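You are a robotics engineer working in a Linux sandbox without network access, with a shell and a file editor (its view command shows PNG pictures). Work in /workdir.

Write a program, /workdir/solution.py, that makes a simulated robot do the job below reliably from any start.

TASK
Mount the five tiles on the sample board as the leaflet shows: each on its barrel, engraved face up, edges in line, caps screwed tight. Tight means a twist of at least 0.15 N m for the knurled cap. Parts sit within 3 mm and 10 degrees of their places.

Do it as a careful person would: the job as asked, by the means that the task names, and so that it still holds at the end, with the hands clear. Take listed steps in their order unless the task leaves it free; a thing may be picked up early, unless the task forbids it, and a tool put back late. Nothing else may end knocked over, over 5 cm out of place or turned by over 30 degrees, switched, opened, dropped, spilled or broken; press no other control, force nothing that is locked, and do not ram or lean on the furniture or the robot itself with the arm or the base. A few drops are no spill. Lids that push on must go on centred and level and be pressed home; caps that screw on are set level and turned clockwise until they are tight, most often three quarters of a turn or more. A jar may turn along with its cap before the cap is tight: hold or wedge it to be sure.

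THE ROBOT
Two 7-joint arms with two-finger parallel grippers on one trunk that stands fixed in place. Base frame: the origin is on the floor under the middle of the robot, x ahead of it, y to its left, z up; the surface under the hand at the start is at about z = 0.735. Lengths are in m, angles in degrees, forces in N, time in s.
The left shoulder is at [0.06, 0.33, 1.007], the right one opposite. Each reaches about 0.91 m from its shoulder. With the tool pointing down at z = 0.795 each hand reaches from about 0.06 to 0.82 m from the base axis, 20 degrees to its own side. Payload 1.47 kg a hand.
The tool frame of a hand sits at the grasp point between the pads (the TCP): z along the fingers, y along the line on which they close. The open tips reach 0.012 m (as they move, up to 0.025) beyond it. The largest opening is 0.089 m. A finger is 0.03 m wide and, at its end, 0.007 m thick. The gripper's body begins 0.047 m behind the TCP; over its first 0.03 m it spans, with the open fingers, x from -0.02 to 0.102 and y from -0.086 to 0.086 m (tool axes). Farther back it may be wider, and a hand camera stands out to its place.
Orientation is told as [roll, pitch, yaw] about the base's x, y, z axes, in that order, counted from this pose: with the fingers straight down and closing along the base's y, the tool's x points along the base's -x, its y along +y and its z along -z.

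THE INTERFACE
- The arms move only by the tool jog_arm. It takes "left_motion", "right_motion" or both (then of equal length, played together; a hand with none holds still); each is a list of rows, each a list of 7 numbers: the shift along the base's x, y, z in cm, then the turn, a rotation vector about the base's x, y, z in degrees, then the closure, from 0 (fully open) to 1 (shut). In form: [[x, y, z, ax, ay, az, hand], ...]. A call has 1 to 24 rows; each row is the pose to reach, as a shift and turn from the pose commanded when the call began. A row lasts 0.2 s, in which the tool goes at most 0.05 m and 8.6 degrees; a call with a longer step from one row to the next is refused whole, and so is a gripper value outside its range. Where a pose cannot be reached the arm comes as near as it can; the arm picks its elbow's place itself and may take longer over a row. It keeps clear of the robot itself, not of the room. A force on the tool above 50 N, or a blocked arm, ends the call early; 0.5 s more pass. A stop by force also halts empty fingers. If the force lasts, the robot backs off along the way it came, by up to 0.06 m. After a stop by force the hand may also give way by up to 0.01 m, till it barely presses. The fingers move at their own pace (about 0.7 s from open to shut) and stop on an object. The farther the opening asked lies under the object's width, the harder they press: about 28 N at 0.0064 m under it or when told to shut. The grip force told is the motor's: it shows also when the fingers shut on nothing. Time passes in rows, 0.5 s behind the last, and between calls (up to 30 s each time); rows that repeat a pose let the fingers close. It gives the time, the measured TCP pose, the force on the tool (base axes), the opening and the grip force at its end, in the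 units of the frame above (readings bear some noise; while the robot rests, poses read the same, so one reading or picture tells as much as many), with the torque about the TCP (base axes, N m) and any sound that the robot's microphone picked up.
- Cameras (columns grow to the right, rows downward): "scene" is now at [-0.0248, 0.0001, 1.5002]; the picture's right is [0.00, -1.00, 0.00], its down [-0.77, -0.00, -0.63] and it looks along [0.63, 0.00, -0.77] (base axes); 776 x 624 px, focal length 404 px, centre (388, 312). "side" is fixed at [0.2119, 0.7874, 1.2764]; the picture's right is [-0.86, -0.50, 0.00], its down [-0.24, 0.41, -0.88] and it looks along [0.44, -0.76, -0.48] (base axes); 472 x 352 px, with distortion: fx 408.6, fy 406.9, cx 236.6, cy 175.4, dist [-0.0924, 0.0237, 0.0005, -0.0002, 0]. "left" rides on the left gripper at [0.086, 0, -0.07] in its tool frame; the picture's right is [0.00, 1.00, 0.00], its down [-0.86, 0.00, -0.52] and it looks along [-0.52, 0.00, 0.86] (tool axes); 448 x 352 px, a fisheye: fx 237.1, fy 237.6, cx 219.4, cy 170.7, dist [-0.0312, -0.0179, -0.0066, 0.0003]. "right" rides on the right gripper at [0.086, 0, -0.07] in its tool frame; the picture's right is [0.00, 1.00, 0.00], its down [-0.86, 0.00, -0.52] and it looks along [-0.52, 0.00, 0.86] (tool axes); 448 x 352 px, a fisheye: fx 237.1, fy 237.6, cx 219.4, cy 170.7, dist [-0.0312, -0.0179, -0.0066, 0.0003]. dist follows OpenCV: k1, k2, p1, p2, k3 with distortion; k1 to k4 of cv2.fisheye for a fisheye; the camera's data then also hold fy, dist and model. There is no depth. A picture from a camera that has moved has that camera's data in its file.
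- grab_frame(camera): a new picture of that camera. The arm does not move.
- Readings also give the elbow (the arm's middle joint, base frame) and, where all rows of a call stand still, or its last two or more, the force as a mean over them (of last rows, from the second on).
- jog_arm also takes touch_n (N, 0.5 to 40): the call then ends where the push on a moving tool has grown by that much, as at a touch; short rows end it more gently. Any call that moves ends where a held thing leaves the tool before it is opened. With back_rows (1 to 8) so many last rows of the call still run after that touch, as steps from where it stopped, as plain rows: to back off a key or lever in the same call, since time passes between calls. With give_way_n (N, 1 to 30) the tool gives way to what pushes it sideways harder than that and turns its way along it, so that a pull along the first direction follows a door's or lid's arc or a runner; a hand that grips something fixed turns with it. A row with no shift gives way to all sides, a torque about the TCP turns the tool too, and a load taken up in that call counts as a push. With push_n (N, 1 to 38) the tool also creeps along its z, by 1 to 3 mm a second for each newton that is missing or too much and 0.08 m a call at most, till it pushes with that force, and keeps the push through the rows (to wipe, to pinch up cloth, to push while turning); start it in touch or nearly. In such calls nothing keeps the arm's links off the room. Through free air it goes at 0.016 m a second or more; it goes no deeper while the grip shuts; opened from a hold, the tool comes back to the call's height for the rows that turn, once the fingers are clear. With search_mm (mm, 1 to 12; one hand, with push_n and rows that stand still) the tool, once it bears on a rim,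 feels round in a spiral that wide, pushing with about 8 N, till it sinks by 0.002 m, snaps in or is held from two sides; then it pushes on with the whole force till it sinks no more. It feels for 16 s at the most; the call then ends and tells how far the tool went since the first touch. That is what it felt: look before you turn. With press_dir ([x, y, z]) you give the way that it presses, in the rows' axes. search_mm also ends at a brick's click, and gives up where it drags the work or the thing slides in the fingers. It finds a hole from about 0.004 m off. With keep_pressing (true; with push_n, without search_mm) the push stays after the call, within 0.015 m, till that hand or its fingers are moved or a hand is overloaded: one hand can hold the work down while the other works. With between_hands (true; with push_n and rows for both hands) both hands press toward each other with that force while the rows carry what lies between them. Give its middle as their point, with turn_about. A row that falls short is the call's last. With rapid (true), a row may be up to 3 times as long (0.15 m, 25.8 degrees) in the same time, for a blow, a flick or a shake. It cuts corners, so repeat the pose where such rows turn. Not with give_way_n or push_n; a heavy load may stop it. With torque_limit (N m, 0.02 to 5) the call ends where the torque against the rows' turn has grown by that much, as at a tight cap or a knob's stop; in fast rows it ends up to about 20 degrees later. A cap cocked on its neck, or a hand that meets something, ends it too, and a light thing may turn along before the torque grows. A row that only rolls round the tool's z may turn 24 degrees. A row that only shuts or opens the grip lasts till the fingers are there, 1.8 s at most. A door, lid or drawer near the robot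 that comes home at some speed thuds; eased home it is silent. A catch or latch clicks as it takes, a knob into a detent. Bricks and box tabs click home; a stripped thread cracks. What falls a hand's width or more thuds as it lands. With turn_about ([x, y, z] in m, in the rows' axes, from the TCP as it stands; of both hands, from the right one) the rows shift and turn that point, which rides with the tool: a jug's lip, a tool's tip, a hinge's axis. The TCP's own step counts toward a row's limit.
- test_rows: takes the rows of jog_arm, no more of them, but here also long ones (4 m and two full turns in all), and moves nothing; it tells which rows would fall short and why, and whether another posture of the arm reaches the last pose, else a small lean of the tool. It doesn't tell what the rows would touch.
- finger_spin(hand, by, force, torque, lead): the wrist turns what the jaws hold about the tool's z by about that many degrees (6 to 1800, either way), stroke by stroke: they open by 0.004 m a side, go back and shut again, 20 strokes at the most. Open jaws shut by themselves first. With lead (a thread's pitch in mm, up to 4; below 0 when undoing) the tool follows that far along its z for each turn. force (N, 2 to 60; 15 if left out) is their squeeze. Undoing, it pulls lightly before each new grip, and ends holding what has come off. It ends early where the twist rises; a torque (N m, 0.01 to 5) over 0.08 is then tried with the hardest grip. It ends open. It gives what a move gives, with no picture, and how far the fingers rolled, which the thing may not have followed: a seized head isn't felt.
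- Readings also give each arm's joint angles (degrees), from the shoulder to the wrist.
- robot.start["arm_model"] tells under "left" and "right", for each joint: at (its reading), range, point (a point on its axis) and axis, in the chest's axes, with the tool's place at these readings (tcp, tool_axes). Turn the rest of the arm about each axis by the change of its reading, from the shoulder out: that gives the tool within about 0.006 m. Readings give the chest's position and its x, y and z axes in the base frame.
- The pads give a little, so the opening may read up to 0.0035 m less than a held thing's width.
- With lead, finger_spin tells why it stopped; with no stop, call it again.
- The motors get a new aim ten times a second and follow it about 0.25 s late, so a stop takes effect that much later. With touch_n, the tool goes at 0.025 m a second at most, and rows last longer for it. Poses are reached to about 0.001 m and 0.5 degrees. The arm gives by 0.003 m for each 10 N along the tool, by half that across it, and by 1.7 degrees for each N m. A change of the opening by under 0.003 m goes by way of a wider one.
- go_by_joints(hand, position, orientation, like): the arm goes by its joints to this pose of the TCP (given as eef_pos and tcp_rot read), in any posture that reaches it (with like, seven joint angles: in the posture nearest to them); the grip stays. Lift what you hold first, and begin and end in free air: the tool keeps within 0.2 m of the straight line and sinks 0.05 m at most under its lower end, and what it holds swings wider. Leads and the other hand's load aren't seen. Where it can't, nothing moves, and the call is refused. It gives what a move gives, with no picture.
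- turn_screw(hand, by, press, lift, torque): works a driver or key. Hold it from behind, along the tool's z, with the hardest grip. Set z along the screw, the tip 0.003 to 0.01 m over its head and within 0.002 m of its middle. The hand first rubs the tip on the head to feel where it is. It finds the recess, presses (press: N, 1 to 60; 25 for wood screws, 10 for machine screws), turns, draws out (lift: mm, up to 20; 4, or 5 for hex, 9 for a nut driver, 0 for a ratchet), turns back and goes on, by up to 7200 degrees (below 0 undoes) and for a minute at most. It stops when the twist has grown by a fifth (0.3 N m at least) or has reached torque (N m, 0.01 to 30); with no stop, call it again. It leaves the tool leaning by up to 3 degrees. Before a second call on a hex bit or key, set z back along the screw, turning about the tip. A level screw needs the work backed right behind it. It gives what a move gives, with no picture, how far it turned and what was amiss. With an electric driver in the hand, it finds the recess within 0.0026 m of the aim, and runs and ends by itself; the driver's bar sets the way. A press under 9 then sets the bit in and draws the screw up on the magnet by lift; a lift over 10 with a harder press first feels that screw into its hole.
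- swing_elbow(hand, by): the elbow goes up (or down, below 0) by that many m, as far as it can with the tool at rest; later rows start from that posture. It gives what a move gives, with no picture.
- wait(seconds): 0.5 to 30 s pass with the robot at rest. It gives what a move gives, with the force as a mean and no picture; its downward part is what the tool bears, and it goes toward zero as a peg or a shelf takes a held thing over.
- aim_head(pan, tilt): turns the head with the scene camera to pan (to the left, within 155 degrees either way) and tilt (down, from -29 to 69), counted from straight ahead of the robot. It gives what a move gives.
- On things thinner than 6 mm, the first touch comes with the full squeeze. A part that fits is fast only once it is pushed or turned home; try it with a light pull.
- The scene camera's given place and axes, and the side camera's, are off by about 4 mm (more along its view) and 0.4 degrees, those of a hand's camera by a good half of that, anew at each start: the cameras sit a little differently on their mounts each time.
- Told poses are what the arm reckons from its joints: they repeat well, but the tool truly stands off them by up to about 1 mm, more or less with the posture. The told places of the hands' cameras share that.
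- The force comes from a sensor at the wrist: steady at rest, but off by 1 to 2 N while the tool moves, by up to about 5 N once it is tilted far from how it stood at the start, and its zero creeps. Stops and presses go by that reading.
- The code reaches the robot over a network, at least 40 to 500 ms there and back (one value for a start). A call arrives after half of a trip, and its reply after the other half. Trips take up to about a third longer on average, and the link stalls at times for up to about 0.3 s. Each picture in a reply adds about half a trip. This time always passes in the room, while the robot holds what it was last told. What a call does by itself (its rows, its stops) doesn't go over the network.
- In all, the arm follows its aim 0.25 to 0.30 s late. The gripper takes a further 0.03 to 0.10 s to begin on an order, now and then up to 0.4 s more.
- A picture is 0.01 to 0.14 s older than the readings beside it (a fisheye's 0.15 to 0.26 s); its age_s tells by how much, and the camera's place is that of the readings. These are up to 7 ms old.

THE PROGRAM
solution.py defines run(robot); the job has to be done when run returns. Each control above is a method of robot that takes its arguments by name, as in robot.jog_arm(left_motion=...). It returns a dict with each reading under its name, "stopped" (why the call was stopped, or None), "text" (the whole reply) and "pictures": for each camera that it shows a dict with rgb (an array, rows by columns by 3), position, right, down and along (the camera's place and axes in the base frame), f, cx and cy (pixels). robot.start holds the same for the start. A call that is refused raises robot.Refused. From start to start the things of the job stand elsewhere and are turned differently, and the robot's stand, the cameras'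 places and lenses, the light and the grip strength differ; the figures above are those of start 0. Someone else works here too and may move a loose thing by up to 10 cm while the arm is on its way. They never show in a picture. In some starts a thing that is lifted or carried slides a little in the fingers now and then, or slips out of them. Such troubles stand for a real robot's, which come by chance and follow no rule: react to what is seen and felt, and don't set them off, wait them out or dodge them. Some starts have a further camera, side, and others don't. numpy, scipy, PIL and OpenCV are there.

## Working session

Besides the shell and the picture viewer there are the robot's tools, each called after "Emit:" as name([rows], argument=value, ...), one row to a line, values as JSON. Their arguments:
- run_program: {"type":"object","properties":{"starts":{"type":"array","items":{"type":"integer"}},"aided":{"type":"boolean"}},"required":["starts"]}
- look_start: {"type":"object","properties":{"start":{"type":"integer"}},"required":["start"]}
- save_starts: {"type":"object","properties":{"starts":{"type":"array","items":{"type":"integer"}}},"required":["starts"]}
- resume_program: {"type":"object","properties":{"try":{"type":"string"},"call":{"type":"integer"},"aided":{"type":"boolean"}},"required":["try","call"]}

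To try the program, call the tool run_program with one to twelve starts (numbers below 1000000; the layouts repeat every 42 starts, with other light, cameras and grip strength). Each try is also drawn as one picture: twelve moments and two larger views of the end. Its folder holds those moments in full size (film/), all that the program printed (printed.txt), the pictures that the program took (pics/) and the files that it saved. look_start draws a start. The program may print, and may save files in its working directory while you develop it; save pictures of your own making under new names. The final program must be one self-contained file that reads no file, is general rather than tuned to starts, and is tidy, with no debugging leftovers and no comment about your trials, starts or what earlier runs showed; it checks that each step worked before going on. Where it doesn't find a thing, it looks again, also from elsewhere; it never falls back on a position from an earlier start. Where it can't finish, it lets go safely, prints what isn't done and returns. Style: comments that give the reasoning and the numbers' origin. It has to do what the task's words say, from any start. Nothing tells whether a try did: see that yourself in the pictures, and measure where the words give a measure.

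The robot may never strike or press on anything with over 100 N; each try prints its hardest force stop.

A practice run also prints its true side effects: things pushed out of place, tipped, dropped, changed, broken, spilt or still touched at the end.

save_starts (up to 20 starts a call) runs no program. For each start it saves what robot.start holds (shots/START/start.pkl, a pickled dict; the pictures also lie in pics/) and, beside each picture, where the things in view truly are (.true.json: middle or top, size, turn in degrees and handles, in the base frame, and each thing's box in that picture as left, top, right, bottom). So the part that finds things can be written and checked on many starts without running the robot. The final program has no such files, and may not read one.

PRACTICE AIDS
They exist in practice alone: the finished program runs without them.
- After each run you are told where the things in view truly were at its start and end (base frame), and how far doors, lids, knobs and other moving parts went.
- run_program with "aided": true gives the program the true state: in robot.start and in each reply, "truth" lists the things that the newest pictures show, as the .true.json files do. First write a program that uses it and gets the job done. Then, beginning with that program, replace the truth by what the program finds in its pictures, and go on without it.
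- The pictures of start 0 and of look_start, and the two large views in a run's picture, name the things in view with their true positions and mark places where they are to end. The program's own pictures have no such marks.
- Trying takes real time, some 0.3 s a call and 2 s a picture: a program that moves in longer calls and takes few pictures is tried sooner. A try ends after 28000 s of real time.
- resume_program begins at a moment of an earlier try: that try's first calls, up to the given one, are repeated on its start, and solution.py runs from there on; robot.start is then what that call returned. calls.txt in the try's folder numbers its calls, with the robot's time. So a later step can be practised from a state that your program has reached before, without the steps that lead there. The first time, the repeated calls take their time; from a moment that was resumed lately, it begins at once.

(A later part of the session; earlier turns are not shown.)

```bash
cd /workdir; cat src/c_see.py src/d_arm.py
```

```text
TILE_SHADES = {"white": (0.35, 0.38, -0.01), "beige": (0.10, 0.85, 0.07), "black": (-0.92, 0.38, -0.03),
               "red": (-0.63, 1.30, -0.52), "teal": (-0.50, -0.42, 0.33), None: (0, 0, 0)}
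HEIGHT = {"short barrel": 0.014, "tall barrel": 0.028, "cap": 0.014, None: 0.028, **dict.fromkeys(TILES, 0.008)}
WIDTH = {"short barrel": 0.024, "tall barrel": 0.024, "cap": 0.022, None: 0.024, **dict.fromkeys(TILES, 0.054)}
RIM = {"short barrel": 0.0119, "tall barrel": 0.0119, "cap": 0.0105}


class Part:
    def __init__(self, kind, xy, yaw=0.0):
        self.kind, self.xy, self.yaw = kind, np.array(xy, float), yaw
        self.sure = False

    @property
    def radius(self):
        return 0.031 if self.kind in TILES else 0.012


def outline_of(kind):
    return TILE_OUTLINE if kind in TILES else circle_outline(RIM[kind])


def ring(view, xy, radii, z):
    """Shades in 36 directions round a point, each the median over the radii."""
    rgb, usable = view.sample(at_height(xy + np.array(radii)[:, None, None] * direction(np.arange(0, 360, 10)), z))
    return shades(np.median(rgb, 0)), usable.all(0)


def contrast(view, xy, inner, outer, z):
    (inside, a), (outside, b) = ring(view, xy, inner, z), ring(view, xy, outer, z)
    return np.median((inside - outside)[a & b], 0) if np.sum(a & b) >= 12 else np.zeros(3)


def tile_colour(view, xy, z):
    seen = contrast(view, xy, np.arange(0.008, 0.025, 0.002), (0.039, 0.041, 0.043), z)
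    return min(TILE_SHADES, key=lambda name: norm((seen - TILE_SHADES[name]) * (0.5, 1, 2)))


def board_distance(xy, board):
    return np.max(abs(turned(xy - board[:2], -board[2])) - BOARD_HALF, -1)


def lettering_in_front(view, board):
    """How much brighter the front margin is than the back one, where the lettering would be."""
    x, y = np.meshgrid(np.linspace(-0.08, 0.08, 80), np.linspace(0.048, 0.060, 7))
    bright = []
    for side in (-1, 1):
        rgb, usable = view.sample(at_height(placed(np.stack([x, side * y], -1), board), BOARD_TOP))
        strip = np.where(usable, shades(rgb)[..., 0], np.nan)[:, usable.all(0)]
        bright.append(np.median(np.ptp(strip, axis=0)) if strip.size else 0)
    return bright[0] - bright[1]


class Survey:
    """The table as the head camera shows it."""

    def __init__(self, view):
        self.view = view
        self.plan = plan = Plan(view, (0.70, 0.1), (0.46, 0.85), 0.002, TABLE + 0.006)
        tint = cv2.GaussianBlur(plan.shades[..., 1:], (0, 0), 1.5)
        middle = plan.usable & (abs(plan.xy - (0.6, 0.1)) < (0.2, 0.45)).all(-1)
        usual = np.median(tint[middle], 0)
        for _ in range(2):
            alike = plan.usable & (norm(tint - usual) < 0.13) & (plan.rgb.min(-1) < 235)
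            self.bare = self.largest(ndi.binary_opening(alike, iterations=2))
            weight = self.bare.astype(np.float32)[..., None]
            usual = cv2.blur(tint * weight, (61, 61)) / (cv2.blur(weight, (61, 61))[..., None] + 1e-6)
        self.warmer, self.greener = np.moveaxis(tint - np.where(usual == 0, np.median(tint[middle], 0), usual), -1, 0)
        table = np.zeros(self.bare.shape, np.uint8)
        cv2.fillConvexPoly(table, cv2.convexHull(cv2.findNonZero(self.bare.astype(np.uint8))), 1)
        self.table = table > 0

    @staticmethod
    def largest(mask):
        labels, count = ndi.label(mask)
        return labels == 1 + np.argmax(np.bincount(labels.ravel(), minlength=2)[1:])

    def at(self, image, xy):
        column, row = np.moveaxis((np.asarray(xy) - self.plan.xy[0, 0]) / self.plan.step, -1, 0)
        return ndi.map_coordinates(image, [np.atleast_1d(row), np.atleast_1d(column)], order=0,
                                   mode="nearest").reshape(np.shape(row))

    def find_board(self):
        plan = Plan(self.view, (0.62, 0.1), (0.42, 0.6), 0.003, BOARD_TOP, blur=1.3)
        score, yaw = plan.match(BOARD_OUTLINE, range(0, 180, 3))
        points, normals = BOARD_OUTLINE
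        for i in plan.peaks(score, 0.45, 0.03):
            pose = np.r_[plan.xy[i], yaw[i]]
            inside, outside = (self.at(self.bare, placed(points + d * normals, pose)).mean() for d in (-0.02, 0.025))
            if inside < 0.1 and outside > 0.6:
                pose = Fit([self.view], BOARD_OUTLINE, pose, BOARD_TOP, (0.008, 0.004), (0.01, 0.01, 3), True).pose
                return pose + (0, 0, 180 * (lettering_in_front(self.view, pose) < 0))
        return None

    def map_room(self, board):
        """Finds the leaflet's foot and the distance of every spot to the big things and the table's edge."""
        off_board = board_distance(self.plan.xy, board) > 0.03
        covered = ndi.binary_fill_holes(self.table & ~self.bare & off_board).astype(np.uint8)
        big = cv2.morphologyEx(covered, cv2.MORPH_OPEN, cv2.getStructuringElement(cv2.MORPH_ELLIPSE, (45, 45)))
        big = cv2.dilate(big, np.ones((15, 15), np.uint8)) & covered
        self.to_clutter = cv2.distanceTransform(1 - big, cv2.DIST_L2, 5) * self.plan.step
        self.to_edge = cv2.distanceTransform(self.table.astype(np.uint8), cv2.DIST_L2, 5) * self.plan.step
        paper = ndi.binary_opening((big > 0) & (self.greener < 0.08), iterations=5)
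        hull = cv2.convexHull(cv2.findNonZero(self.largest(paper).astype(np.uint8)))
        corners = cv2.approxPolyDP(hull, 6, True)[:, 0] * self.plan.step + self.plan.xy[0, 0]
        sides = zip(corners, np.roll(corners, 1, 0))
        a, b = max(sides, key=lambda s: abs(s[1][1] - s[0][1]) * ((s[0][0] + s[1][0]) / 2 < corners[:, 0].mean()))
        self.leaflet = np.r_[(a + b) / 2, wrap(np.degrees(np.arctan2(*(b - a)[::-1])) - 90, 180)]
        self.leaflet_half = max(norm(b - a) / 2, 0.21)

    def open_table(self, xy, board, margin):
        return ((self.at(self.to_clutter, xy) > margin) & (self.at(self.to_edge, xy) > 0)
                & (board_distance(xy, board) > margin))

    def find_parts(self, board):
        plan, parts = self.plan, []
        score, yaw = plan.match(TILE_OUTLINE, range(0, 60, 10))
        for i in plan.peaks(score, 0.5, 0.02):
            colour = self.open_table(plan.xy[i], board, 0.015) and tile_colour(self.view, plan.xy[i], TABLE + 0.008)
            if colour and all(p.kind != colour and norm(p.xy - plan.xy[i]) > 0.045 for p in parts):
                parts.append(Part(colour, plan.xy[i], yaw[i]))
        spots = self.warmer - ndi.grey_opening(self.warmer, size=21)
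        for i in plan.peaks(cv2.GaussianBlur(spots, (0, 0), 2), 0.08, 0.012):
            xy = plan.xy[i] + (self.view.place[:2] - plan.xy[i]) * 0.012 / (self.view.place[2] - TABLE)
            alone = max(self.at(self.bare, plan.xy[i] + circle_outline(r)[0]).mean() for r in (0.02, 0.026)) > 0.5
            if alone and self.to_edge[i] > 0.015 and self.open_table(plan.xy[i], board, 0.006) and all(
                    norm(p.xy - plan.xy[i]) > p.radius + 0.004 and norm(p.xy - xy) > 0.02 for p in parts):
                parts.append(Part(None, xy))
        return parts


def parts_in_view(view, centre, half, floor=TABLE):
    """Upright parts round a point, as a hand camera shows them, the surest first."""
    parts = []
    z = floor + 0.008
    plan = Plan(view, centre, half + 0.035, 0.001, z)
    score, yaw = plan.match(TILE_OUTLINE, range(0, 60, 5))
    for i in plan.peaks(score, 0.55, 0.03):
        colour = tile_colour(view, plan.xy[i], z)
        if colour:
            fit = Fit([view], TILE_OUTLINE, [*plan.xy[i], yaw[i]], z, (0.002, 0.0012), (0.005, 0.005, 5, 0.0003))
            parts.append(Part(colour, fit.pose[:2], fit.pose[2]))

    z = floor + 0.014
    plan = Plan(view, centre, half + 0.035, 0.001, z)
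    nearer = (view.place[2] - z) / (view.place[2] - z - 0.014)
    radii = {"cap": RIM["cap"], "short barrel": RIM["short barrel"], "tall barrel": RIM["tall barrel"] * nearer}
    scores = np.array([plan.match(circle_outline(r))[0] for r in radii.values()])
    for i in plan.peaks(scores.max(0), 0.55, 0.006):
        if any(norm(p.xy - plan.xy[i]) < p.radius + 0.008 for p in parts):
            continue
        if contrast(view, plan.xy[i], (0.006, 0.007, 0.008, 0.009), (0.016, 0.018, 0.020), z)[1] < 0.1:
            continue
        radius = list(radii.values())[np.argmax(scores[:, i[0], i[1]])]
        fit = Fit([view], circle_outline(radius), [*plan.xy[i], 0], z, (0.002, 0.0012), (0.005, 0.005, 0, 0.002))
        xy = fit.pose[:2]
        bore = np.median(ring(view, xy, (0.0005, 0.001, 0.0015), z)[0][:, 0])
        face = np.percentile(ring(view, xy, (0.006, 0.007, 0.008), z)[0][:, 0], 25)
        if bore > face - 0.5:
            parts.append(Part("cap", xy))
        elif radius + fit.grown < (radii["short barrel"] + radii["tall barrel"]) / 2:
            parts.append(Part("short barrel", xy))
        else:
            parts.append(Part("tall barrel", view.place[:2] + (xy - view.place[:2]) / nearer))
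    return [p for p in parts if abs(p.xy - centre).max() <= half]


SHOULDER = {"left": np.array([0.06, 0.33, 1.007]), "right": np.array([0.06, -0.33, 1.007])}
WIDEST = 0.0887
UP = np.array([0.0, 0.0, 1.0])
TRAVEL = 0.836
AIM = 0.865


class Setback(Exception):
    """A step went wrong in a way that calls for looking again and another attempt."""


def tool_axes(heading, lean):
    """Heading is the way the camera side points; a lean lifts that side and points the fingers outward."""
    return Rotation.from_euler("yz", [-lean, heading], degrees=True).as_matrix() @ np.diag([1.0, -1.0, -1.0])


def tip_length(width):
    """How far the fingertips reach beyond the TCP: the fingers swing on 55 mm links."""
    return np.sqrt(0.055 ** 2 - (width / 2 - 0.0089) ** 2) - 0.030


def grip_offset(kind, heading, lean):
    """From the middle of a part's underside to the TCP that holds it."""
    back = 0.008 * min(lean / 15, 1)
    height = 0.002 + (0.015 - back) * np.sin(np.radians(lean))
    return height * UP - tool_axes(heading, lean) @ (-back, 0, tip_length(WIDTH[kind]))


def hand_points(width):
    """Corners of the fingers, the gripper's body and the camera, in the tool frame."""
    tip, half = tip_length(width), width / 2
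    rows = [(x, half + out, tip - up) for x in (-0.015, 0, 0.015)
            for out, up in ((0, 0), (0.007, 0), (0.012, 0.015), (0.022, 0.04))]
    rows += [(x, half + 0.042, -0.047) for x in (-0.02, 0.02)]
    rows += [(0.105, 0.025, -0.047), (0.115, 0.025, -0.09), (-0.05, 0.05, -0.11), (0.05, 0.06, -0.11)]
    return np.array([(x, side * y, z) for x, y, z in rows for side in (-1, 1)])


class Arm:
    def __init__(self, robot, side):
        self.robot, self.side, self.shoulder = robot, side, SHOULDER[side]
        self.reply = robot.start
        self.closure = 0.0
        self.camera_fix = np.zeros(6)
        self.parked = False
        self.held = None
        self.aim = self.position

    def read(self, name):
        return np.array(self.reply[f"{self.side}_{name}"], float)

    @property
    def position(self):
        return self.read("eef_pos")

    @property
    def axes(self):
        return Rotation.from_euler("xyz", self.read("tcp_rot"), degrees=True).as_matrix() @ tool_axes(180, 0)

    @property
    def heading(self):
        return np.degrees(np.arctan2(self.axes[0, 1], -self.axes[1, 1]))

    @property
    def lean(self):
        return np.degrees(np.arcsin(self.axes[2, 0]))

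    @property
    def width(self):
        return float(self.read("gripper_width"))

    def bearing(self, point):
        return np.degrees(np.arctan2(point[1] - self.shoulder[1], point[0] - self.shoulder[0]))

    def reaches(self, position, heading, lean):
        z = tool_axes(heading, lean)[:, 2]
        wrist = position - 0.247 * z - self.shoulder
        along = wrist @ z
        return np.hypot(norm(wrist - along * z) - 0.076, along) <= 0.640

    def jog(self, rows, **options):
        """Rows of a shift in m and a turn in degrees; returns why the call was stopped, if it was."""
        self.aim = self.aim + rows[-1][:3]
        rows = [[*(100 * np.array(row[:3], float)).tolist(), *map(float, row[3:]), self.closure] for row in rows]
        self.reply = self.robot.jog_arm(**{f"{self.side}_motion": rows}, **options)
        self.parked = False
        lag = self.position - self.aim
        if self.reply["stopped"] or "out of reach" in self.reply["text"] or {"push_n", "turn_about"} & set(options):
            self.aim = self.position
        elif norm(self.read("wrist_force")) < 2 and norm(lag) < 0.002:
            self.aim = self.aim + 0.2 * lag
        note(self, 'jog', len(rows), options)  #DBG
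        if self.held and self.width < WIDTH[self.held.kind] - 0.005:
            raise Setback(f"the {self.held.kind} has slipped out of the fingers")
        return self.reply["stopped"]

    def glide(self, position, heading=None, lean=None, step=0.045, rest=0, **options):
        start, heading0, lean0 = self.aim, self.heading, self.lean
        heading, lean = heading0 if heading is None else heading, lean0 if lean is None else lean
        bearing0, bearing = self.bearing(start), self.bearing(position)
        turn = wrap(heading - bearing) - wrap(heading0 - bearing0) + bearing - bearing0
        count = int(max(norm(position - start) / step, np.hypot(turn, lean - lean0) / 7.8)) + 1
        shares = np.r_[np.arange(1, count + 1) / count, np.ones(rest)]
        for first in range(0, len(shares), 22):
            here, axes = self.aim, self.axes
            rows = [[*(start + t * (position - start) - here), *Rotation.from_matrix(
                tool_axes(heading0 + t * turn, lean0 + t * (lean - lean0)) @ axes.T).as_rotvec(degrees=True)]
                for t in shares[first:first + 22]]
            if self.jog(rows, **options):
                break
        return self.reply["stopped"]

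    def go(self, position, heading=None, lean=None, rest=0):
        """A move through free air, which has to arrive."""
        for _ in range(3):
            if self.glide(position, heading, lean, rest=rest):
                raise Setback(f"the {self.side} arm was stopped: {self.reply['stopped']}")
            if norm(self.position - position) < 0.0025:
                return
        raise Setback(f"the {self.side} arm fell short")

    def rise(self, z=TRAVEL):
        if self.position[2] < z - 0.003:
            self.go(np.r_[self.aim[:2], z])

    def touch_down(self, position, force, step=0.005):
        """A slow move that ends at a touch; returns whether there was one."""
        return bool(self.glide(position, step=step, touch_n=force))

    def set_opening(self, width):
        self.closure = float(np.clip(1 - width / WIDEST, 0, 1))

    def grip(self, width):
        self.set_opening(width)
        self.jog([np.zeros(6)])

    def park(self):
        if self.parked:
            return
        sign = np.sign(self.shoulder[1])
        self.rise()
        self.go(np.r_[self.position[:2] - 0.08 * direction(self.bearing(self.position)), max(self.position[2], 0.93)])
        self.reply = self.robot.go_by_joints(hand=self.side, position=[0.25, 0.52 * sign, 1.0],
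                                             orientation=[0, 0, -90 * sign], like=[-45, -35, 0, 140, 0, 75, 45])
        note(self, 'park')  #DBG
        self.aim, self.parked = self.position, True

    def view(self):
        return View(self.robot.grab_frame(camera=self.side)["pictures"][self.side], self.camera_fix)

    def hide_fingers(self, view):
        half, tip = self.width / 2, tip_length(self.width)
        for side in (-1, 1):
            corners = [(x, side * (half + out), z) for x in (-0.017, 0.017)
                       for out, z in ((0, tip + 0.002), (0.013, tip + 0.002), (0, -0.05), (0.04, -0.05))]
            view.hide(self.position + np.array(corners) @ self.axes.T)
        return view
```

```bash
cd /workdir; cat src/e_job.py src/z_dbg.py
```

```text
FRONT, BACK = TILES[:3], TILES[3:]
STEPS = ([("short barrel", stud) for stud in FRONT] + [("tall barrel", stud) for stud in BACK]
         + [(stud, stud) for stud in TILES] + [("cap", stud) for stud in TILES])
TIGHT = 0.15
PITCH = 0.001
RUN_DOWN = 1450


def seat_height(kind, stud):
    """The height of a part's underside once it is mounted."""
    barrel = HEIGHT["short barrel" if stud in FRONT else "tall barrel"]
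    return BOARD_TOP + (barrel + 0.008 if kind == "cap" else barrel if kind in TILES else 0)


def tip_height(stud):
    return seat_height("cap", stud) + 0.007


class Job:
    def __init__(self, robot):
        self.robot = robot
        self.arms = [Arm(robot, "right"), Arm(robot, "left")]
        self.board = self.survey = None
        self.parts = []
        self.done = []
        self.turns = dict.fromkeys(STUDS, 0.0)

    # ---- looking

    def head_view(self):
        for arm in self.arms:
            arm.park()
        return View(self.robot.grab_frame(camera="scene")["pictures"]["scene"])

    def take_stock(self, calibrate=False):
        for pan, tilt in ((None, None), (8, 52), (-5, 45), (20, 58)):
            if pan is not None:
                self.robot.aim_head(pan=pan, tilt=tilt)
            view = self.head_view()
            self.board = Survey(view).find_board()
            if self.board is not None:
                break
        else:
            raise Setback("the board is not to be seen")
        for arm in self.arms if calibrate else [self.nearest_arm(self.board)]:
            self.measure_board(arm)
        Fit([view], BOARD_OUTLINE, self.board, BOARD_TOP, (0.025, 0.008, 0.004),
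            (0, 0, 0, 0, 0, 0.004, 0.004, 0.008, 0.007, 0.007, 0.007), True)
        self.survey = Survey(view)
        self.survey.map_room(self.board)
        self.parts = [p for p in self.survey.find_parts(self.board) if self.nearest_lean(p) is not None]
        dbg('stock', self.board, self.survey.leaflet, [(p.kind, p.xy) for p in self.parts])  #DBG

    def nearest_arm(self, point):
        return min(self.arms, key=lambda arm: norm(point[:2] - arm.shoulder[:2]))

    def use(self, arm):
        for other in self.arms:
            if other is not arm:
                other.park()

    def board_view(self, arm, view=None):
        view = arm.hide_fingers(view or arm.view())
        for kind, stud in self.done:
            if kind in TILES:
                rim = self.stud(stud) + circle_outline(0.033)[0]
                view.hide(np.vstack([at_height(rim, seat_height(kind, stud) + z) for z in (0, 0.008)]))
        return view

    def measure_board(self, arm):
        self.use(arm)
        arm.set_opening(WIDEST)
        bearing = arm.bearing(self.board)
        distance = min(norm(self.board[:2] - arm.shoulder[:2]), 0.66)
        views = []
        for swing in (-80, 0, 80) if arm.side == "right" else (80, 0, -80):
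            spot = arm.shoulder[:2] + distance * direction(bearing) - 0.04 * direction(bearing + swing)
            arm.go(at_height(spot, 0.88), bearing + swing, 0, rest=1)
            views.append(self.board_view(arm))
        start = self.board
        for view in views:
            view.correct(np.zeros(6))
        plan = Plan(views[1], start[:2], 0.23, 0.002, BOARD_TOP)
        score, yaw = plan.match(BOARD_OUTLINE, start[2] + np.arange(-3, 3.1, 1.5))
        i = np.unravel_index(np.argmax(np.where(norm(plan.xy - start[:2]) < 0.04, score, -1)), score.shape)
        fit = Fit(views, BOARD_OUTLINE, [*plan.xy[i], yaw[i]], BOARD_TOP, (0.012, 0.005, 0.002),
                  (0.02, 0.02, 5, 0.0002, 0, 0.003, 0.003, 0.005, 0.005, 0.005, 0.005), True)
        dbg('calib', arm.side, fit.pose, fit.fix * 1e3, fit.seen, fit.agree)  #DBG
        if fit.agree < 0.7 or fit.seen < 80:
            raise Setback("the board is not where the head camera showed it")
        arm.camera_fix = fit.fix
        self.board = fit.pose + (0, 0, 180 * (sum(lettering_in_front(view, fit.pose) for view in views) < 0))

    def track_board(self, view):
        fit = Fit([view], BOARD_OUTLINE, self.board, BOARD_TOP, (0.008, 0.004, 0.002),
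                  (0.004, 0.004, 2, 0.0002, 0.0005), True)
        dbg('track', (fit.pose - self.board) * (1e3, 1e3, 1), 'raised', fit.raised * 1e3, fit.seen, fit.agree, fit.doubt * 1e3)  #DBG
        if fit.agree < 0.7 or fit.seen < 30:
            self.survey = None
            raise Setback("the board has moved")
        self.board = fit.pose

    def stud(self, name):
        return placed(STUDS[name], self.board)

    def look_at(self, arm, part):
        """Brings the list of parts up to date round the hand; returns the part that lies where `part` should."""
        view = arm.hide_fingers(arm.view())
        seen = [p for p in parts_in_view(view, part.xy, 0.12) if self.survey.open_table(p.xy, self.board, 0.005)]
        nearest = min(seen, key=lambda p: norm(p.xy - part.xy), default=None)
        found = nearest if nearest and norm(nearest.xy - part.xy) < 0.028 else None
        self.parts.remove(part)
        for new in seen:
            old = [p for p in self.parts if norm(p.xy - new.xy) < 0.02]
            new.sure = new is found
            if new.sure or all(p.kind is None for p in old):
                self.parts = [p for p in self.parts if p not in old] + [new]
        dbg('look', part.kind, part.xy, '->', found and (found.kind, (found.xy - part.xy) * 1e3), [(p.kind, p.xy) for p in seen if p is not found])  #DBG
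        return found

    # ---- planning

    def leaflet_gap(self, points):
        behind, beside = np.moveaxis(turned(points[..., :2] - self.survey.leaflet[:2], -self.survey.leaflet[2]), -1, 0)
        return np.maximum(0.4 * (points[..., 2] - TABLE) - behind, abs(beside) - self.survey.leaflet_half - 0.01)

    def clearance(self, points, part):
        xy, z = points[..., :2], points[..., 2]
        solids = [(norm(xy - p.xy) - p.radius, TABLE + HEIGHT[p.kind]) for p in self.parts if p is not part]
        solids += [(norm(xy - self.stud(name)) - 0.031, tip_height(name) + 0.011) for name in STUDS]
        solids += [(board_distance(xy, self.board), BOARD_TOP), (self.survey.at(self.survey.to_clutter, xy), TABLE + 0.03)]
        return min(self.leaflet_gap(points).min(), *(np.maximum(gap, z - top).min() for gap, top in solids))

    @staticmethod
    def within_reach(arm, kind, xy, heading, lean):
        offset = grip_offset(kind, heading, lean)
        return all(arm.reaches(np.r_[xy + offset[:2], z], heading, lean) for z in (TABLE + offset[2], TRAVEL + 0.005))

    def lean_for(self, arm, kind, xy, swing=0):
        """The least lean with which the arm reaches a spot, turned by `swing` from its bearing."""
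        return next((lean for lean in range(0, 46, 3)
                     if self.within_reach(arm, kind, xy, arm.bearing(xy) + swing, lean)), None)

    def nearest_lean(self, part):
        return self.lean_for(self.nearest_arm(part.xy), part.kind, part.xy)

    def best_grip(self, arm, part, leans):
        """The heading and lean that keep the hand best clear of other things; None if out of reach."""
        bearing = arm.bearing(part.xy)
        swings = wrap(part.yaw + np.arange(0, 360, 60) - bearing) if part.kind in TILES else np.arange(-130, 131, 10)
        hand = hand_points(WIDTH[part.kind] + 0.012)
        options = []
        for swing in swings[abs(swings) <= 135]:
            heading = bearing + swing
            usable = [lean for lean in leans if self.within_reach(arm, part.kind, part.xy, heading, lean)]
            for lean in usable[:9:4]:
                tcp = at_height(part.xy, TABLE) + grip_offset(part.kind, heading, lean)
                gap = self.clearance(tcp + hand @ tool_axes(heading, lean).T, part)
                options.append((min(gap, 0.010) - 2e-5 * abs(swing) - 2e-4 * lean, gap, heading, lean))
        return max(options, default=(None,) * 4)[1:]

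    def mounting_leans(self, kind, stud):
        """The arms that serve a stud with the least lean, and that lean."""
        swing = 60 if kind == "cap" else 32
        leans = {arm: self.lean_for(arm, kind, self.stud(stud), swing) for arm in self.arms}
        least = min((lean for lean in leans.values() if lean is not None), default=None)
        if least is None:
            raise Setback("the stud is out of reach")
        return [arm for arm in self.arms if leans[arm] == least], least

    def free_spot(self, part, giver, giver_lean, takers, taker_lean, goal):
        """A bare spot on the table that both the giving and a taking arm reach."""
        spots = np.mgrid[0.3:0.8:0.015, -0.4:0.6:0.015].reshape(2, -1).T
        room = np.min([board_distance(spots, self.board), self.survey.at(self.survey.to_clutter, spots) - 0.06,
                       self.survey.at(self.survey.to_edge, spots) + 0.01]
                      + [norm(spots - p.xy) - p.radius for p in self.parts if p is not part], 0)
        merit = np.minimum(room - part.radius, 0.05) - 0.03 * (norm(spots - part.xy) + norm(spots - goal))
        for i in np.argsort(-merit):
            xy = spots[i]
            if room[i] > part.radius + 0.012 and self.within_reach(giver, part.kind, xy, giver.bearing(xy), giver_lean) and any(
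                    self.within_reach(arm, part.kind, xy + 0.01 * direction(arm.bearing(xy)), arm.bearing(xy) + 32, taker_lean)
                    for arm in takers):
                return xy
        raise Setback("no free spot on the table")

    # ---- handling

    def inspect(self, arm, part, leans=range(0, 46, 3)):
        """Hovers over a part, ready to grip it, and looks at it."""
        gap, heading, lean = self.best_grip(arm, part, leans)
        if gap is None:
            self.parts.remove(part)
            return None
        self.use(arm)
        arm.rise()
        arm.set_opening(WIDTH[part.kind] + 0.012)
        arm.go(at_height(part.xy + grip_offset(part.kind, heading, lean)[:2], TRAVEL), heading, lean, rest=1)
        return self.look_at(arm, part)

    def pick(self, arm, part, leans):
        kind = part.kind
        for _ in range(4):
            expected, part = part, self.inspect(arm, part, leans)
            if part is None or part.kind != kind:
                return None
            gap, heading, lean = self.best_grip(arm, part, leans)
            if gap is None:
                return None
            if norm(part.xy - expected.xy) < 0.008 and abs(wrap(heading - arm.heading)) < 12 and abs(lean - arm.lean) < 4:
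                break
        base = at_height(part.xy, TABLE)
        tcp = base + grip_offset(kind, heading, lean)
        dbg('pick', arm.side, kind, 'gap', gap, 'swing', wrap(heading - arm.bearing(part.xy)), 'lean', lean)  #DBG
        arm.go(tcp + 0.05 * UP, heading, lean)
        if arm.touch_down(tcp, 5) and arm.position[2] > tcp[2] + 0.002:
            raise Setback(f"the fingers met something beside the {kind}")
        arm.grip(0)
        if not WIDTH[kind] - 0.004 < arm.width < WIDTH[kind] + 0.002:
            raise Setback(f"the fingers did not close on the {kind}")
        arm.held = part
        arm.offset = (base - arm.position) @ arm.axes * (1, 0, 1)
        self.parts.remove(part)
        self.held_shift(arm, arm.view())  #DBG
        arm.rise()
        self.held_shift(arm, arm.view())  #DBG
        return lean

    def held_shift(self, arm, view):
        """How far the top of the held part appears from where it was gripped; None if it is not recognised."""
        kind = arm.held.kind
        top = arm.position + arm.axes @ arm.offset + HEIGHT[kind] * UP
        rec('held', kind=kind, top=top, heading=arm.heading, fix=arm.camera_fix, tcp=arm.position, axes=arm.axes, width=arm.width, offset=arm.offset, side=arm.side)  #DBG
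        plan = Plan(view, top[:2], 0.05, 0.0007, top[2])
        score, _ = plan.match(outline_of(kind), [arm.heading])
        i = np.unravel_index(np.argmax(np.where(norm(plan.xy - top[:2]) < 0.015, score, -1)), score.shape)
        fit = Fit([view], outline_of(kind), [*plan.xy[i], arm.heading], top[2], (0.0015, 0.001),
                  (0.003, 0.003, 2 * (kind in TILES), 0.0004))
        shift = turned(fit.pose[:2] - top[:2], -arm.heading)
        dbg('held', kind, 'offset', arm.offset * 1e3, 'shift', shift * 1e3, 'score', score[i], 'agree', fit.agree, fit.seen, 'grown', fit.grown * 1e3, 'w', arm.width)  #DBG
        return shift if score[i] > 0.4 else None

    def put_down(self, arm, xy, lean):
        part, heading = arm.held, arm.bearing(xy)
        tcp = at_height(xy, TABLE) - tool_axes(heading, lean) @ arm.offset
        arm.go(np.r_[tcp[:2], TRAVEL], heading, lean)
        arm.go(tcp + 0.015 * UP)
        arm.touch_down(tcp - 0.003 * UP, 3, step=0.003)
        part.xy, part.yaw = xy, heading
        self.parts.append(part)
        self.release(arm)

    @staticmethod
    def release(arm):
        width, arm.held = WIDTH[arm.held.kind], None
        arm.grip(width + 0.012)
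        arm.rise()

    def fetch(self, kind, stud):
        """Ends with a part of this kind in a hand that can mount it; returns that arm and its lean."""
        takers, lean = self.mounting_leans(kind, stud)
        goal = self.stud(stud)
        for _ in range(30):
            options = []
            for part in self.parts:
                if part.kind == kind or (kind not in TILES and part.kind not in TILES and not part.sure):
                    gaps = {arm: self.best_grip(arm, part, [lean])[0] for arm in takers}
                    direct = [arm for arm, gap in gaps.items() if gap is not None and gap > 0.002]
                    arm = min(direct, key=lambda a: a.parked) if direct else self.nearest_arm(part.xy)
                    cost = 3 * (part.kind != kind) + (not direct) + 0.3 * arm.parked + norm(part.xy - goal)
                    options.append((cost, part, arm, bool(direct)))
            if not options:
                break
            _, part, arm, direct = min(options, key=lambda o: o[0])
            if part.kind != kind:
                self.inspect(arm, part)
                continue
            used = self.pick(arm, part, [lean] if direct else range(0, 46, 3))
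            if used is not None and direct:
                return arm, lean
            if used is not None:
                self.put_down(arm, self.free_spot(arm.held, arm, used, takers, lean, goal), used)
        self.survey = None
        raise Setback(f"no {kind} is to be seen")

    def hand_fits(self, arm, kind, stud, heading, lean):
        tcp = at_height(self.stud(stud), seat_height(kind, stud)) + grip_offset(kind, heading, lean)
        points = tcp + hand_points(WIDTH[kind] + 0.012) @ tool_axes(heading, lean).T
        return self.within_reach(arm, kind, self.stud(stud), heading, lean) and self.leaflet_gap(points).min() > 0.01

    def mounting_swing(self, arm, kind, stud, lean):
        bearing = arm.bearing(self.stud(stud))
        swings = wrap(self.board[2] + np.arange(0, 360, 60 if kind in TILES else 10) - bearing)
        swings = [s for s in swings if all(abs(s - turn) <= 125 and self.hand_fits(arm, kind, stud, bearing + s - turn, lean)
                                           for turn in ((0, 30, 60) if kind == "cap" else (0,)))]
        if not swings:
            raise Setback("the hand does not fit over the stud")
        return min(swings, key=lambda s: abs(direction(bearing + s - self.board[2])[0]) + 0.002 * abs(s - 30 * (kind == "cap")))

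    def set_on(self, arm, stud, lean):
        """Lowers the held part onto its stud."""
        kind, bearing = arm.held.kind, arm.bearing(self.stud(stud))
        swing = self.mounting_swing(arm, kind, stud, lean)
        relative = bearing + swing - self.board[2]
        tip, seat = tip_height(stud), seat_height(kind, stud)
        for attempt in range(3):
            heading = self.board[2] + relative
            back = 0.03 * direction(heading) + 0.02 * direction(bearing)
            arm.rise()
            arm.go(at_height(self.stud(stud) - back, AIM), heading, lean, rest=1)
            view = arm.view()
            shift = self.held_shift(arm, view)
            self.board_view(arm, view)
            base = arm.position + arm.axes @ arm.offset
            view.hide(np.vstack([at_height(base[:2] + circle_outline(arm.held.radius + 0.003)[0], base[2] + z) for z in (0, HEIGHT[kind])]))
            self.track_board(view)
            heading = self.board[2] + relative
            offset = arm.offset.copy()

            def tcp(z):
                return at_height(self.stud(stud), z) - tool_axes(heading, lean) @ offset

            def underside():
                return (arm.position + arm.axes @ offset)[2]

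            arm.go(tcp(tip + 0.016), heading, lean)
            arm.glide(tcp(tip + 0.004), heading, lean, step=0.006)
            dbg('hover error', (arm.position - tcp(tip + 0.004)) * 1e3)  #DBG
            arm.touch_down(tcp(tip - 0.006), 6, step=0.0015)
            dbg('INSERT', kind, stud, attempt, 'sink', (tip - underside()) * 1e3, 'err', (arm.position - tcp(tip))[:2] * 1e3, arm.read('wrist_force'))  #DBG
            if underside() > tip - (0.0025 if kind == 'cap' else 0.004):
                arm.jog([np.zeros(6)] * 3, push_n=5, search_mm=4, press_dir=[0, 0, -1])
                dbg('SEARCH sink', (tip - underside()) * 1e3, 'err', (arm.position - tcp(tip))[:2] * 1e3, 'relative', turned((arm.position - tcp(tip))[:2] * 1e3, -heading))  #DBG
            if kind == "cap":
                if underside() < tip - 0.0025:
                    arm.offset = offset
                    return
            elif underside() < tip - 0.003:
                for force in (3, 6):
                    if underside() > seat + 0.0015:
                        arm.touch_down(arm.position + (seat - 0.002 - underside()) * UP, force, step=0.004)
                dbg('SEAT', kind, stud, (underside() - seat) * 1e3)  #DBG
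                if underside() < seat + 0.003:
                    return
        raise Setback(f"the {kind} does not go onto its stud")

    def screw(self, arm, stud, lean):
        """Turns the cap clockwise, stroke by stroke, until it is tight."""
        axis = (arm.position + arm.axes @ arm.offset)[:2]
        bearing = arm.bearing(axis)

        def swing():
            return wrap(arm.heading - bearing)

        low = high = swing()
        while low > -136 and self.hand_fits(arm, "cap", stud, bearing + low - 5, lean):
            low -= 5
        while high < 136 and self.hand_fits(arm, "cap", stud, bearing + high + 5, lean):
            high += 5
        step = 8 if lean else 23

        def roll(angle, sink=0.0, **options):
            angle = np.clip(angle, -24 * step, 24 * step)
            count = int(np.ceil(abs(angle) / step))
            if lean:
                options["turn_about"] = [*(axis - arm.position[:2]).tolist(), 0.0]
            return arm.jog([[0, 0, -sink * t, 0, 0, angle * t] for t in np.arange(1, count + 1) / count], **options)

        def regrip():
            arm.held = None
            arm.grip(WIDTH["cap"] + 0.010)
            while high - swing() > 4:
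                if roll(high - swing()):
                    raise Setback("the hand was stopped while turning back")
            rise = max((RUN_DOWN - self.turns[stud]) / 360 * PITCH, 0.0005)
            arm.go(at_height(axis, seat_height("cap", stud) + rise) + grip_offset("cap", arm.heading, lean), lean=lean)
            zero = arm.read("moment")[2]
            arm.grip(0)
            if abs(arm.width - WIDTH["cap"]) > 0.003:
                raise Setback("the cap is not on its stud")
            return zero

        while self.turns[stud] < RUN_DOWN + 720:
            before = swing()
            stopped = roll(low - before, (before - low) / 360 * PITCH, torque_limit=0.1)
            self.turns[stud] += before - swing()
            dbg('turn', stud, round(self.turns[stud]), 'z', (arm.position[2] - grip_offset('cap', 0, lean)[2] - seat_height('cap', stud)) * 1e3, arm.read('wrist_force'), low, high, bool(stopped))  #DBG
            if stopped:
                regrip()
                roll(max(low - high, -90))
                zero = regrip()
                twists = []
                for _ in range(14):
                    roll(-3)
                    twists.append(arm.read("moment")[2] - zero + np.cross(arm.position[:2] - axis, arm.read("wrist_force")[:2]))
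                    if np.sum(np.array(twists) > TIGHT + 0.015) >= 2:
                        dbg('TIGHT', stud, round(self.turns[stud]), np.array(twists))  #DBG
                        return
                dbg('NOT TIGHT', stud, round(self.turns[stud]), np.array(twists))  #DBG
                self.turns[stud] += 130
            if swing() - low < 30:
                regrip()
        raise Setback("the cap does not get tight")

    def mount(self, kind, stud):
        if self.survey is None:
            self.take_stock(calibrate=not self.arms[1].camera_fix.any())
        arm, lean = self.fetch(kind, stud)
        self.set_on(arm, stud, lean)
        if kind == "cap":
            self.done.append((kind, stud))
            self.screw(arm, stud, lean)
        else:
            self.done.append((kind, stud))
        arm.held = None
        arm.grip(WIDTH[kind] + 0.012)
        arm.rise()
        heading = arm.bearing(self.stud(stud)) + self.mounting_swing(arm, kind, stud, lean)
        arm.go(at_height(self.stud(stud) - 0.03 * direction(heading) - 0.02 * direction(arm.bearing(self.stud(stud))), AIM), heading, rest=1)
        view = arm.view()
        rec('after', kind=kind, stud=stud, board=self.board, fix=arm.camera_fix)  #DBG
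        self.track_board(self.board_view(arm, view))

    def recover(self):
        for arm in self.arms:
            if arm.parked:
                continue
            if arm.held and arm.width < WIDTH[arm.held.kind] - 0.005:
                kind = arm.held.kind
                arm.held, self.survey = None, None
                arm.set_opening(WIDEST)
                spot = arm.position[:2]
                arm.rise(0.88)
                arm.view(); rec('drop', kind=kind, fix=arm.camera_fix, board=self.board)  #DBG
                dbg('DROP', kind, spot, [(t['name'], t['centre'], t['tilt']) for t in _TR[0] or [] if norm(np.array(t['centre'][:2]) - spot) < 0.15 and 'board' not in t['name']])  #DBG
            elif not arm.held:
                arm.grip(min(arm.width + 0.012, WIDEST))
            arm.rise()
            if arm.held:
                lean = max(round(arm.lean), 0)
                self.put_down(arm, self.free_spot(arm.held, arm, lean, [arm], lean, arm.position[:2]), lean)


def run(robot):
    robot = Spy(robot)  #DBG
    job = Job(robot)
    try:
        for step in STEPS:
            for attempt in range(4):
                try:
                    dbg('STEP', step, attempt)  #DBG
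                    job.mount(*step)
                except Setback as why:
                    print("setback:", why)
                    for _ in range(3):
                        try:
                            job.recover()
                            break
                        except Setback as why:
                            print("setback in recovery:", why)
                if step in job.done:
                    break
            else:
                break
    except Exception:
        import traceback; traceback.print_exc(file=__import__('sys').stdout)  #DBG
    for arm in job.arms:
        try:
            arm.park()
        except Exception as e:
            print('park failed', e)
    robot.grab_frame(camera="scene")  #DBG
    print("done", len(job.done), "of", len(STEPS))
    finish()  #DBG


_T = [0.0]
def _f(x):
    if isinstance(x, (float, np.floating)): return '%.3f' % x
    if isinstance(x, np.ndarray): return '[' + ' '.join(('%.4f' if abs(x).max() < 1.2 else '%.2f') % v for v in x.ravel()) + ']'
    if isinstance(x, (list, tuple)): return '(' + ', '.join(_f(v) for v in x) + ')'
    return str(x)
def dbg(*a): print('%.1f' % _T[0], *[_f(x) for x in a])
def note(arm, *a):
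    r = arm.reply; _T[0] = r['time']
    print('   . %.1f' % r['time'], arm.side[0], *a, _f(arm.position), 'h%.0f l%.1f' % (arm.heading, arm.lean), 'w%.4f' % arm.width, 'F', r[arm.side + '_wrist_force'], 'Mz', r[arm.side + '_moment'][2], 'J7', r[arm.side + '_joint angles'][6], r['stopped'] or '')
_R = []; _N = [0]; _TR = [None]
class Spy:
    def __init__(s, r): s.r = r
    def __getattr__(s, k): return getattr(s.r, k)
    def grab_frame(s, **k):
        r = s.r.grab_frame(**k); _N[0] += 1; _TR[0] = r.get('truth'); _R.append(dict(tag='pic', pic=_N[0] - 1, t=_T[0], truth=_TR[0])); return r
def rec(tag, **k): _R.append(dict(tag=tag, pic=_N[0] - 1, t=_T[0], **k))
def finish():
    import pickle; pickle.dump(_R, open('rec.pkl', 'wb')); print(' ' * 4000)
```

```bash
cd /workdir; cat dev/ds.py dev/dropexp.py dev/data.py dev/pic.py dev/t9.py; ls runs | tail -50; nproc; free -g; du -sh runs; df -h . | tail -1; cat shots/0/pics/*scene.true.json | head -60
```

```text
import pickle,glob,sys,json,cv2,numpy as np
sys.path.insert(0,'/workdir/dev'); sys.path.insert(0,'/workdir')
from data import sheet
from pic import pics
def load(f):
    d=json.load(open(f[:-4]+'.json')); d['rgb']=cv2.imread(f)[...,::-1].copy(); return d
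def records(pattern,tags):
    for f in sorted(glob.glob(f'/workdir/runs/{pattern}/rec.pkl')):
        run=f.split('/')[-2]; R=pickle.load(open(f,'rb')); P=pics(run); T={r['pic']:r['truth'] for r in R if r['tag']=='pic'}
        for r in R:
            if r['tag'] in tags: yield dict(r,run=run,file=P[r['pic']],all=T[r['pic']])
def strays():
    G={}
    for r in records('019_start*',('stray',)): G.setdefault((r['run'],r['n']),[]).append(r)
    return list(G.values())

def note(arm,*a): _T[0]=arm.reply['time']
def run(robot):
    robot=Spy(robot); job=Job(robot)
    rng=np.random.default_rng(int(abs(robot.start['left_eef_pos'][0])*1e4+robot.start['pictures']['scene']['rgb'][::50,::50].sum()))
    job.take_stock(True); dropped=[]
    for kind,stud in STEPS[:13]:
        try:
            support=kind not in TILES+('cap',) or any(s==stud and (k in TILES if kind=='cap' else True) for k,s in job.done)
            if support and kind!='cap' and rng.random()<(0.65 if kind not in TILES else 0.4):
                job.mount(kind,stud); continue
            arm,lean=job.fetch(kind,stud)
            bearing=arm.bearing(job.stud(stud)); heading=bearing+job.mounting_swing(arm,kind,stud,lean)
            goal=at_height(job.stud(stud)-0.03*direction(heading)*rng.random(),AIM-0.03*rng.random())
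            start=arm.aim; t=min(rng.random()*1.3,1); part=arm.held; arm.held=None
            n=int(max(norm(goal-start)/0.045,3))+1
            if t<1:
                k=int(t*n); rows=[[*(100*(goal-start)*(i+1)/n).tolist(),0,0,0,1.0 if i<k else 1-(WIDTH[kind]+0.02)/WIDEST] for i in range(n)]
                arm.reply=robot.jog_arm(**{arm.side+'_motion':rows}); arm.aim=arm.position
            else:
                arm.go(goal,heading,lean); arm.grip(WIDTH[kind]+0.02)
            arm.set_opening(0); arm.rise(0.88); robot.wait(seconds=3)
            robot.grab_frame(camera='scene')
            known=[p.xy for p in job.parts]+[job.stud(s) for k,s in job.done if k==kind]+dropped
            name={'cap':'knurled cap'}.get(kind,kind+' tile' if kind in TILES else kind)
            c=[x for x in _TR[0] if x['name']==name and (kind in TILES or all(norm(np.array(x['centre'][:2])-k)>0.012 for k in known))]
            where=start+(goal-start)*t
            c=min(c,key=lambda x:norm(np.array(x['centre'][:2])-where[:2]),default=None)
            print('DROPPED',kind,'t %.2f'%t,'at',np.round(where,3),'onboard %.3f'%board_distance(where[:2],job.board),'->',c and (c['centre'],c['tilt'],c['foot_top_z'],'dist %.3f'%norm(np.array(c['centre'][:2])-where[:2]),'board %.3f'%board_distance(np.array(c['centre'][:2]),job.board)))
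            if not c or c['centre'][2]<0.73: continue
            xy=np.array(c['centre'][:2]); dropped.append(xy); job.parts.append(Part('stray',xy)); job.parts[-1].sure=True
            arm=job.nearest_arm(xy); job.use(arm); arm.rise(); arm.set_opening(0); b=arm.bearing(xy)
            for swing,z,back in ((70,0.87,0.0),(0,0.86,0.05),(-70,0.85,0.05)):
                spot=xy-back*direction(b+swing); l=job.lean_for(arm,'cap',spot,swing)
                if l is None: continue
                arm.go(at_height(spot,z),b+swing,l,rest=1); arm.view()
                rec('stray',kind=kind,truth=c,fix=arm.camera_fix,board=job.board,done=list(job.done),tcp=arm.position,axes=arm.axes,width=arm.width,n=len(dropped))
        except Setback as why:
            print('setback',why)
            try: job.recover()
            except Setback as why: print('setback2',why)
    for arm in job.arms: arm.park()
    robot.grab_frame(camera='scene'); rec('final',board=job.board,done=list(job.done))
    finish()
HEIGHT['stray']=0.03; WIDTH['stray']=0.03
import pickle,glob,numpy as np
def runs():
    for f in sorted(glob.glob('/workdir/runs/01[12]_start*/log.pkl'),key=lambda f:int(f.split('start')[1].split('/')[0])):
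        T,log=pickle.load(open(f,'rb')); yield int(f.split('start')[1].split('/')[0]),T,log
def sheet(ims,cols,path='/workdir/v/m.png',rgb=True):
    import cv2
    h=max(i.shape[0] for i in ims); w=max(i.shape[1] for i in ims)
    ims=[np.pad(np.clip(i if i.ndim==3 else np.dstack([i]*3),0,255).astype(np.uint8),((0,h-i.shape[0]+2),(0,w-i.shape[1]+2),(0,0))) for i in ims]
    while len(ims)%cols: ims.append(np.zeros_like(ims[0]))
    m=np.vstack([np.hstack(ims[i:i+cols]) for i in range(0,len(ims),cols)])
    cv2.imwrite(path,m[...,::-1] if rgb else m)
import glob,sys
def pics(run): return sorted([f for f in glob.glob(f'/workdir/runs/{run}/pics/*.png') if not f.split('/')[-1].startswith('000_')],key=lambda f:int(f.split('/')[-1].split('_')[0]))
def at(run,t):
    ts=[float(l.split()[1]) for l in open(f'/workdir/runs/{run}/calls.txt') if 'grab_frame' in l]
    i=min(range(len(ts)),key=lambda i:abs(ts[i]-t-0.1)); return pics(run)[i]
if __name__=='__main__': print(*[at(sys.argv[1],float(t)) for t in sys.argv[2:]])
exec(''.join(open('/workdir/src/'+f).read() for f in('a_base.py','b_fit.py','c_see.py')))
import sys,time; sys.path.insert(0,'/workdir/dev'); from data import *
np.set_printoptions(precision=3,suppress=True,linewidth=200)
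fx=pickle.load(open('/workdir/dev/fix.pkl','rb'))
ims=[];errs=[]
for s,T,log in runs():
    t0=time.time(); b=T[0]; tb=np.r_[b['centre'][:2],b['yaw']]
    v=View(log[0]['pic']); S=Survey(v); B=S.find_board()
    let=lettering_in_front(v,tb); lh=[round(float(lettering_in_front(View(e['pic'],fx[s][1]),tb)),2) for e in log[1:4]]
    f=Fit([v],BOARD_OUTLINE,tb,BOARD_TOP,(0.025,0.008,0.004),[0,0,0,0,0,.004,.004,.008,.007,.007,.007],True)
    S=Survey(v); S.map_room(tb); ps=S.find_parts(tb)
    e=[];extra=[]
    for p in ps:
        t=min(T[1:],key=lambda t:norm(p.xy-t['centre'][:2])); d=norm(p.xy-t['centre'][:2])
        if d>0.025 or (p.kind or 'x') not in (t['name'].split()[0] if 'tile' in t['name'] else 'x'): extra.append((p.kind,p.xy))
        else: e.append(d)
    lf=min(-turned(np.array(t['centre'][:2])-S.leaflet[:2],-S.leaflet[2])[0] for t in T[1:] if abs(turned(np.array(t['centre'][:2])-S.leaflet[:2],-S.leaflet[2])[1])<0.25)
    print(s,B-tb,'let',round(let,2),round(lettering_in_front(View(log[0]['pic']),B),2),lh,'n',len(e),'max',round(max(e)*1e3),'extra',extra,'leaf',S.leaflet,round(S.leaflet_half,3),round(lf,3),round(time.time()-t0,1))
    im=S.plan.rgb.copy(); im[S.to_clutter==0]*=(1,.5,.5); im[~S.table]*=.4
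    px=lambda q:tuple(np.round((q-S.plan.xy[0,0])/S.plan.step).astype(int))
    for p in ps: cv2.circle(im,px(p.xy),int(p.radius/.002)+3,(255,255,0),1)
    cv2.line(im,px(placed([0,-S.leaflet_half],S.leaflet)),px(placed([0,S.leaflet_half],S.leaflet)),(0,255,0),2)
    ims.append(cv2.resize(im.transpose(1,0,2)[::-1,::-1],None,fx=.55,fy=.55,interpolation=cv2.INTER_AREA))
sheet(ims,4)
011_start3
011_start4
011_start9
012_start47
012_start48
012_start50
012_start54
012_start57
012_start59
012_start61
012_start63
012_start67
012_start69
012_start70
012_start73
013_start0
013_start1
014_start0
015_start3
015_start47
015_start48
015_start54
015_start61
015_start63
016_start101
016_start106
016_start109
016_start112
016_start115
016_start86
016_start88
016_start89
016_start92
016_start93
016_start94
016_start97
017_start92
018_start112
019_start126
019_start128
019_start129
019_start131
019_start132
019_start133
019_start137
019_start138
019_start140
019_start141
019_start142
019_start143
2
               total        used        free      shared  buff/cache   available
Mem:               3           0           3           0           0           3
Swap:              0           0           0
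1.1G	runs
/dev/vda        252G  2.6G   79G   4% /
{"time_s": 0.0, "things": [{"name": "grey sample board", "centre": [0.66, 0.08, 0.763], "size": [0.34, 0.136, 0.057], "yaw": -90.0, "tilt": 0, "foot_top_z": [0.735, 0.792], "box": [283, 273, 422, 317]}, {"name": "short barrel", "centre": [0.481, 0.322, 0.742], "size": [0.024, 0.024, 0.014], "yaw": 103.0, "tilt": 0, "foot_top_z": [0.735, 0.749], "box": [237, 349, 249, 361]}, {"name": "white tile", "centre": [0.698, 0.388, 0.739], "size": [0.062, 0.054, 0.008], "yaw": 55.0, "tilt": 0, "foot_top_z": [0.735, 0.743], "box": [224, 276, 249, 295]}, {"name": "tall barrel", "centre": [0.549, -0.056, 0.749], "size": [0.024, 0.024, 0.028], "yaw": 36.0, "tilt": 0, "foot_top_z": [0.735, 0.763], "box": [404, 320, 415, 336]}, {"name": "red tile", "centre": [0.79, 0.264, 0.739], "size": [0.062, 0.054, 0.008], "yaw": 65.0, "tilt": 0, "foot_top_z": [0.735, 0.743]}, {"name": "short barrel", "centre": [0.867, -0.179, 0.742], "size": [0.024, 0.024, 0.014], "yaw": -146.0, "tilt": 0, "foot_top_z": [0.735, 0.749], "box": [443, 237, 452, 246]}, {"name": "beige tile", "centre": [0.619, -0.414, 0.739], "size": [0.062, 0.054, 0.008], "yaw": 4.0, "tilt": 0, "foot_top_z": [0.735, 0.743], "box": [541, 297, 565, 318]}, {"name": "tall barrel", "centre": [0.513, -0.215, 0.749], "size": [0.024, 0.024, 0.028], "yaw": 22.0, "tilt": 0, "foot_top_z": [0.735, 0.763], "box": [473, 333, 486, 348]}, {"name": "teal tile", "centre": [0.514, 0.188, 0.739], "size": [0.062, 0.054, 0.008], "yaw": 82.0, "tilt": 0, "foot_top_z": [0.735, 0.743], "box": [292, 332, 318, 354]}, {"name": "short barrel", "centre": [0.792, -0.2, 0.742], "size": [0.024, 0.024, 0.014], "yaw": 135.0, "tilt": 0, "foot_top_z": [0.735, 0.749]}, {"name": "black tile", "centre": [0.712, -0.15, 0.739], "size":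 [0.062, 0.054, 0.008], "yaw": -143.0, "tilt": 0, "foot_top_z": [0.735, 0.743], "box": [431, 272, 454, 290]}, {"name": "knurled cap", "centre": [0.579, 0.295, 0.742], "size": [0.022, 0.022, 0.014], "yaw": -139.0, "tilt": 0, "foot_top_z": [0.735, 0.749], "box": [258, 315, 268, 325]}, {"name": "knurled cap", "centre": [0.543, 0.352, 0.742], "size": [0.022, 0.022, 0.014], "yaw": -57.0, "tilt": 0, "foot_top_z": [0.735, 0.749], "box": [231, 327, 241, 337]}, {"name": "knurled cap", "centre": [0.472, -0.29, 0.742], "size": [0.022, 0.022, 0.014], "yaw": 14.0, "tilt": 0, "foot_top_z": [0.735, 0.749], "box": [509, 351, 520, 362]}, {"name": "knurled cap", "centre": [0.511, 0.007, 0.742], "size": [0.022, 0.022, 0.014], "yaw": 154.0, "tilt": 0, "foot_top_z": [0.735, 0.749], "box": [378, 338, 387, 348]}, {"name": "knurled cap", "centre": [0.68, -0.348, 0.742], "size": [0.022, 0.022, 0.014], "yaw": 178.0, "tilt": 0, "foot_top_z": [0.735, 0.749], "box": [516, 284, 525, 292]}]}
```

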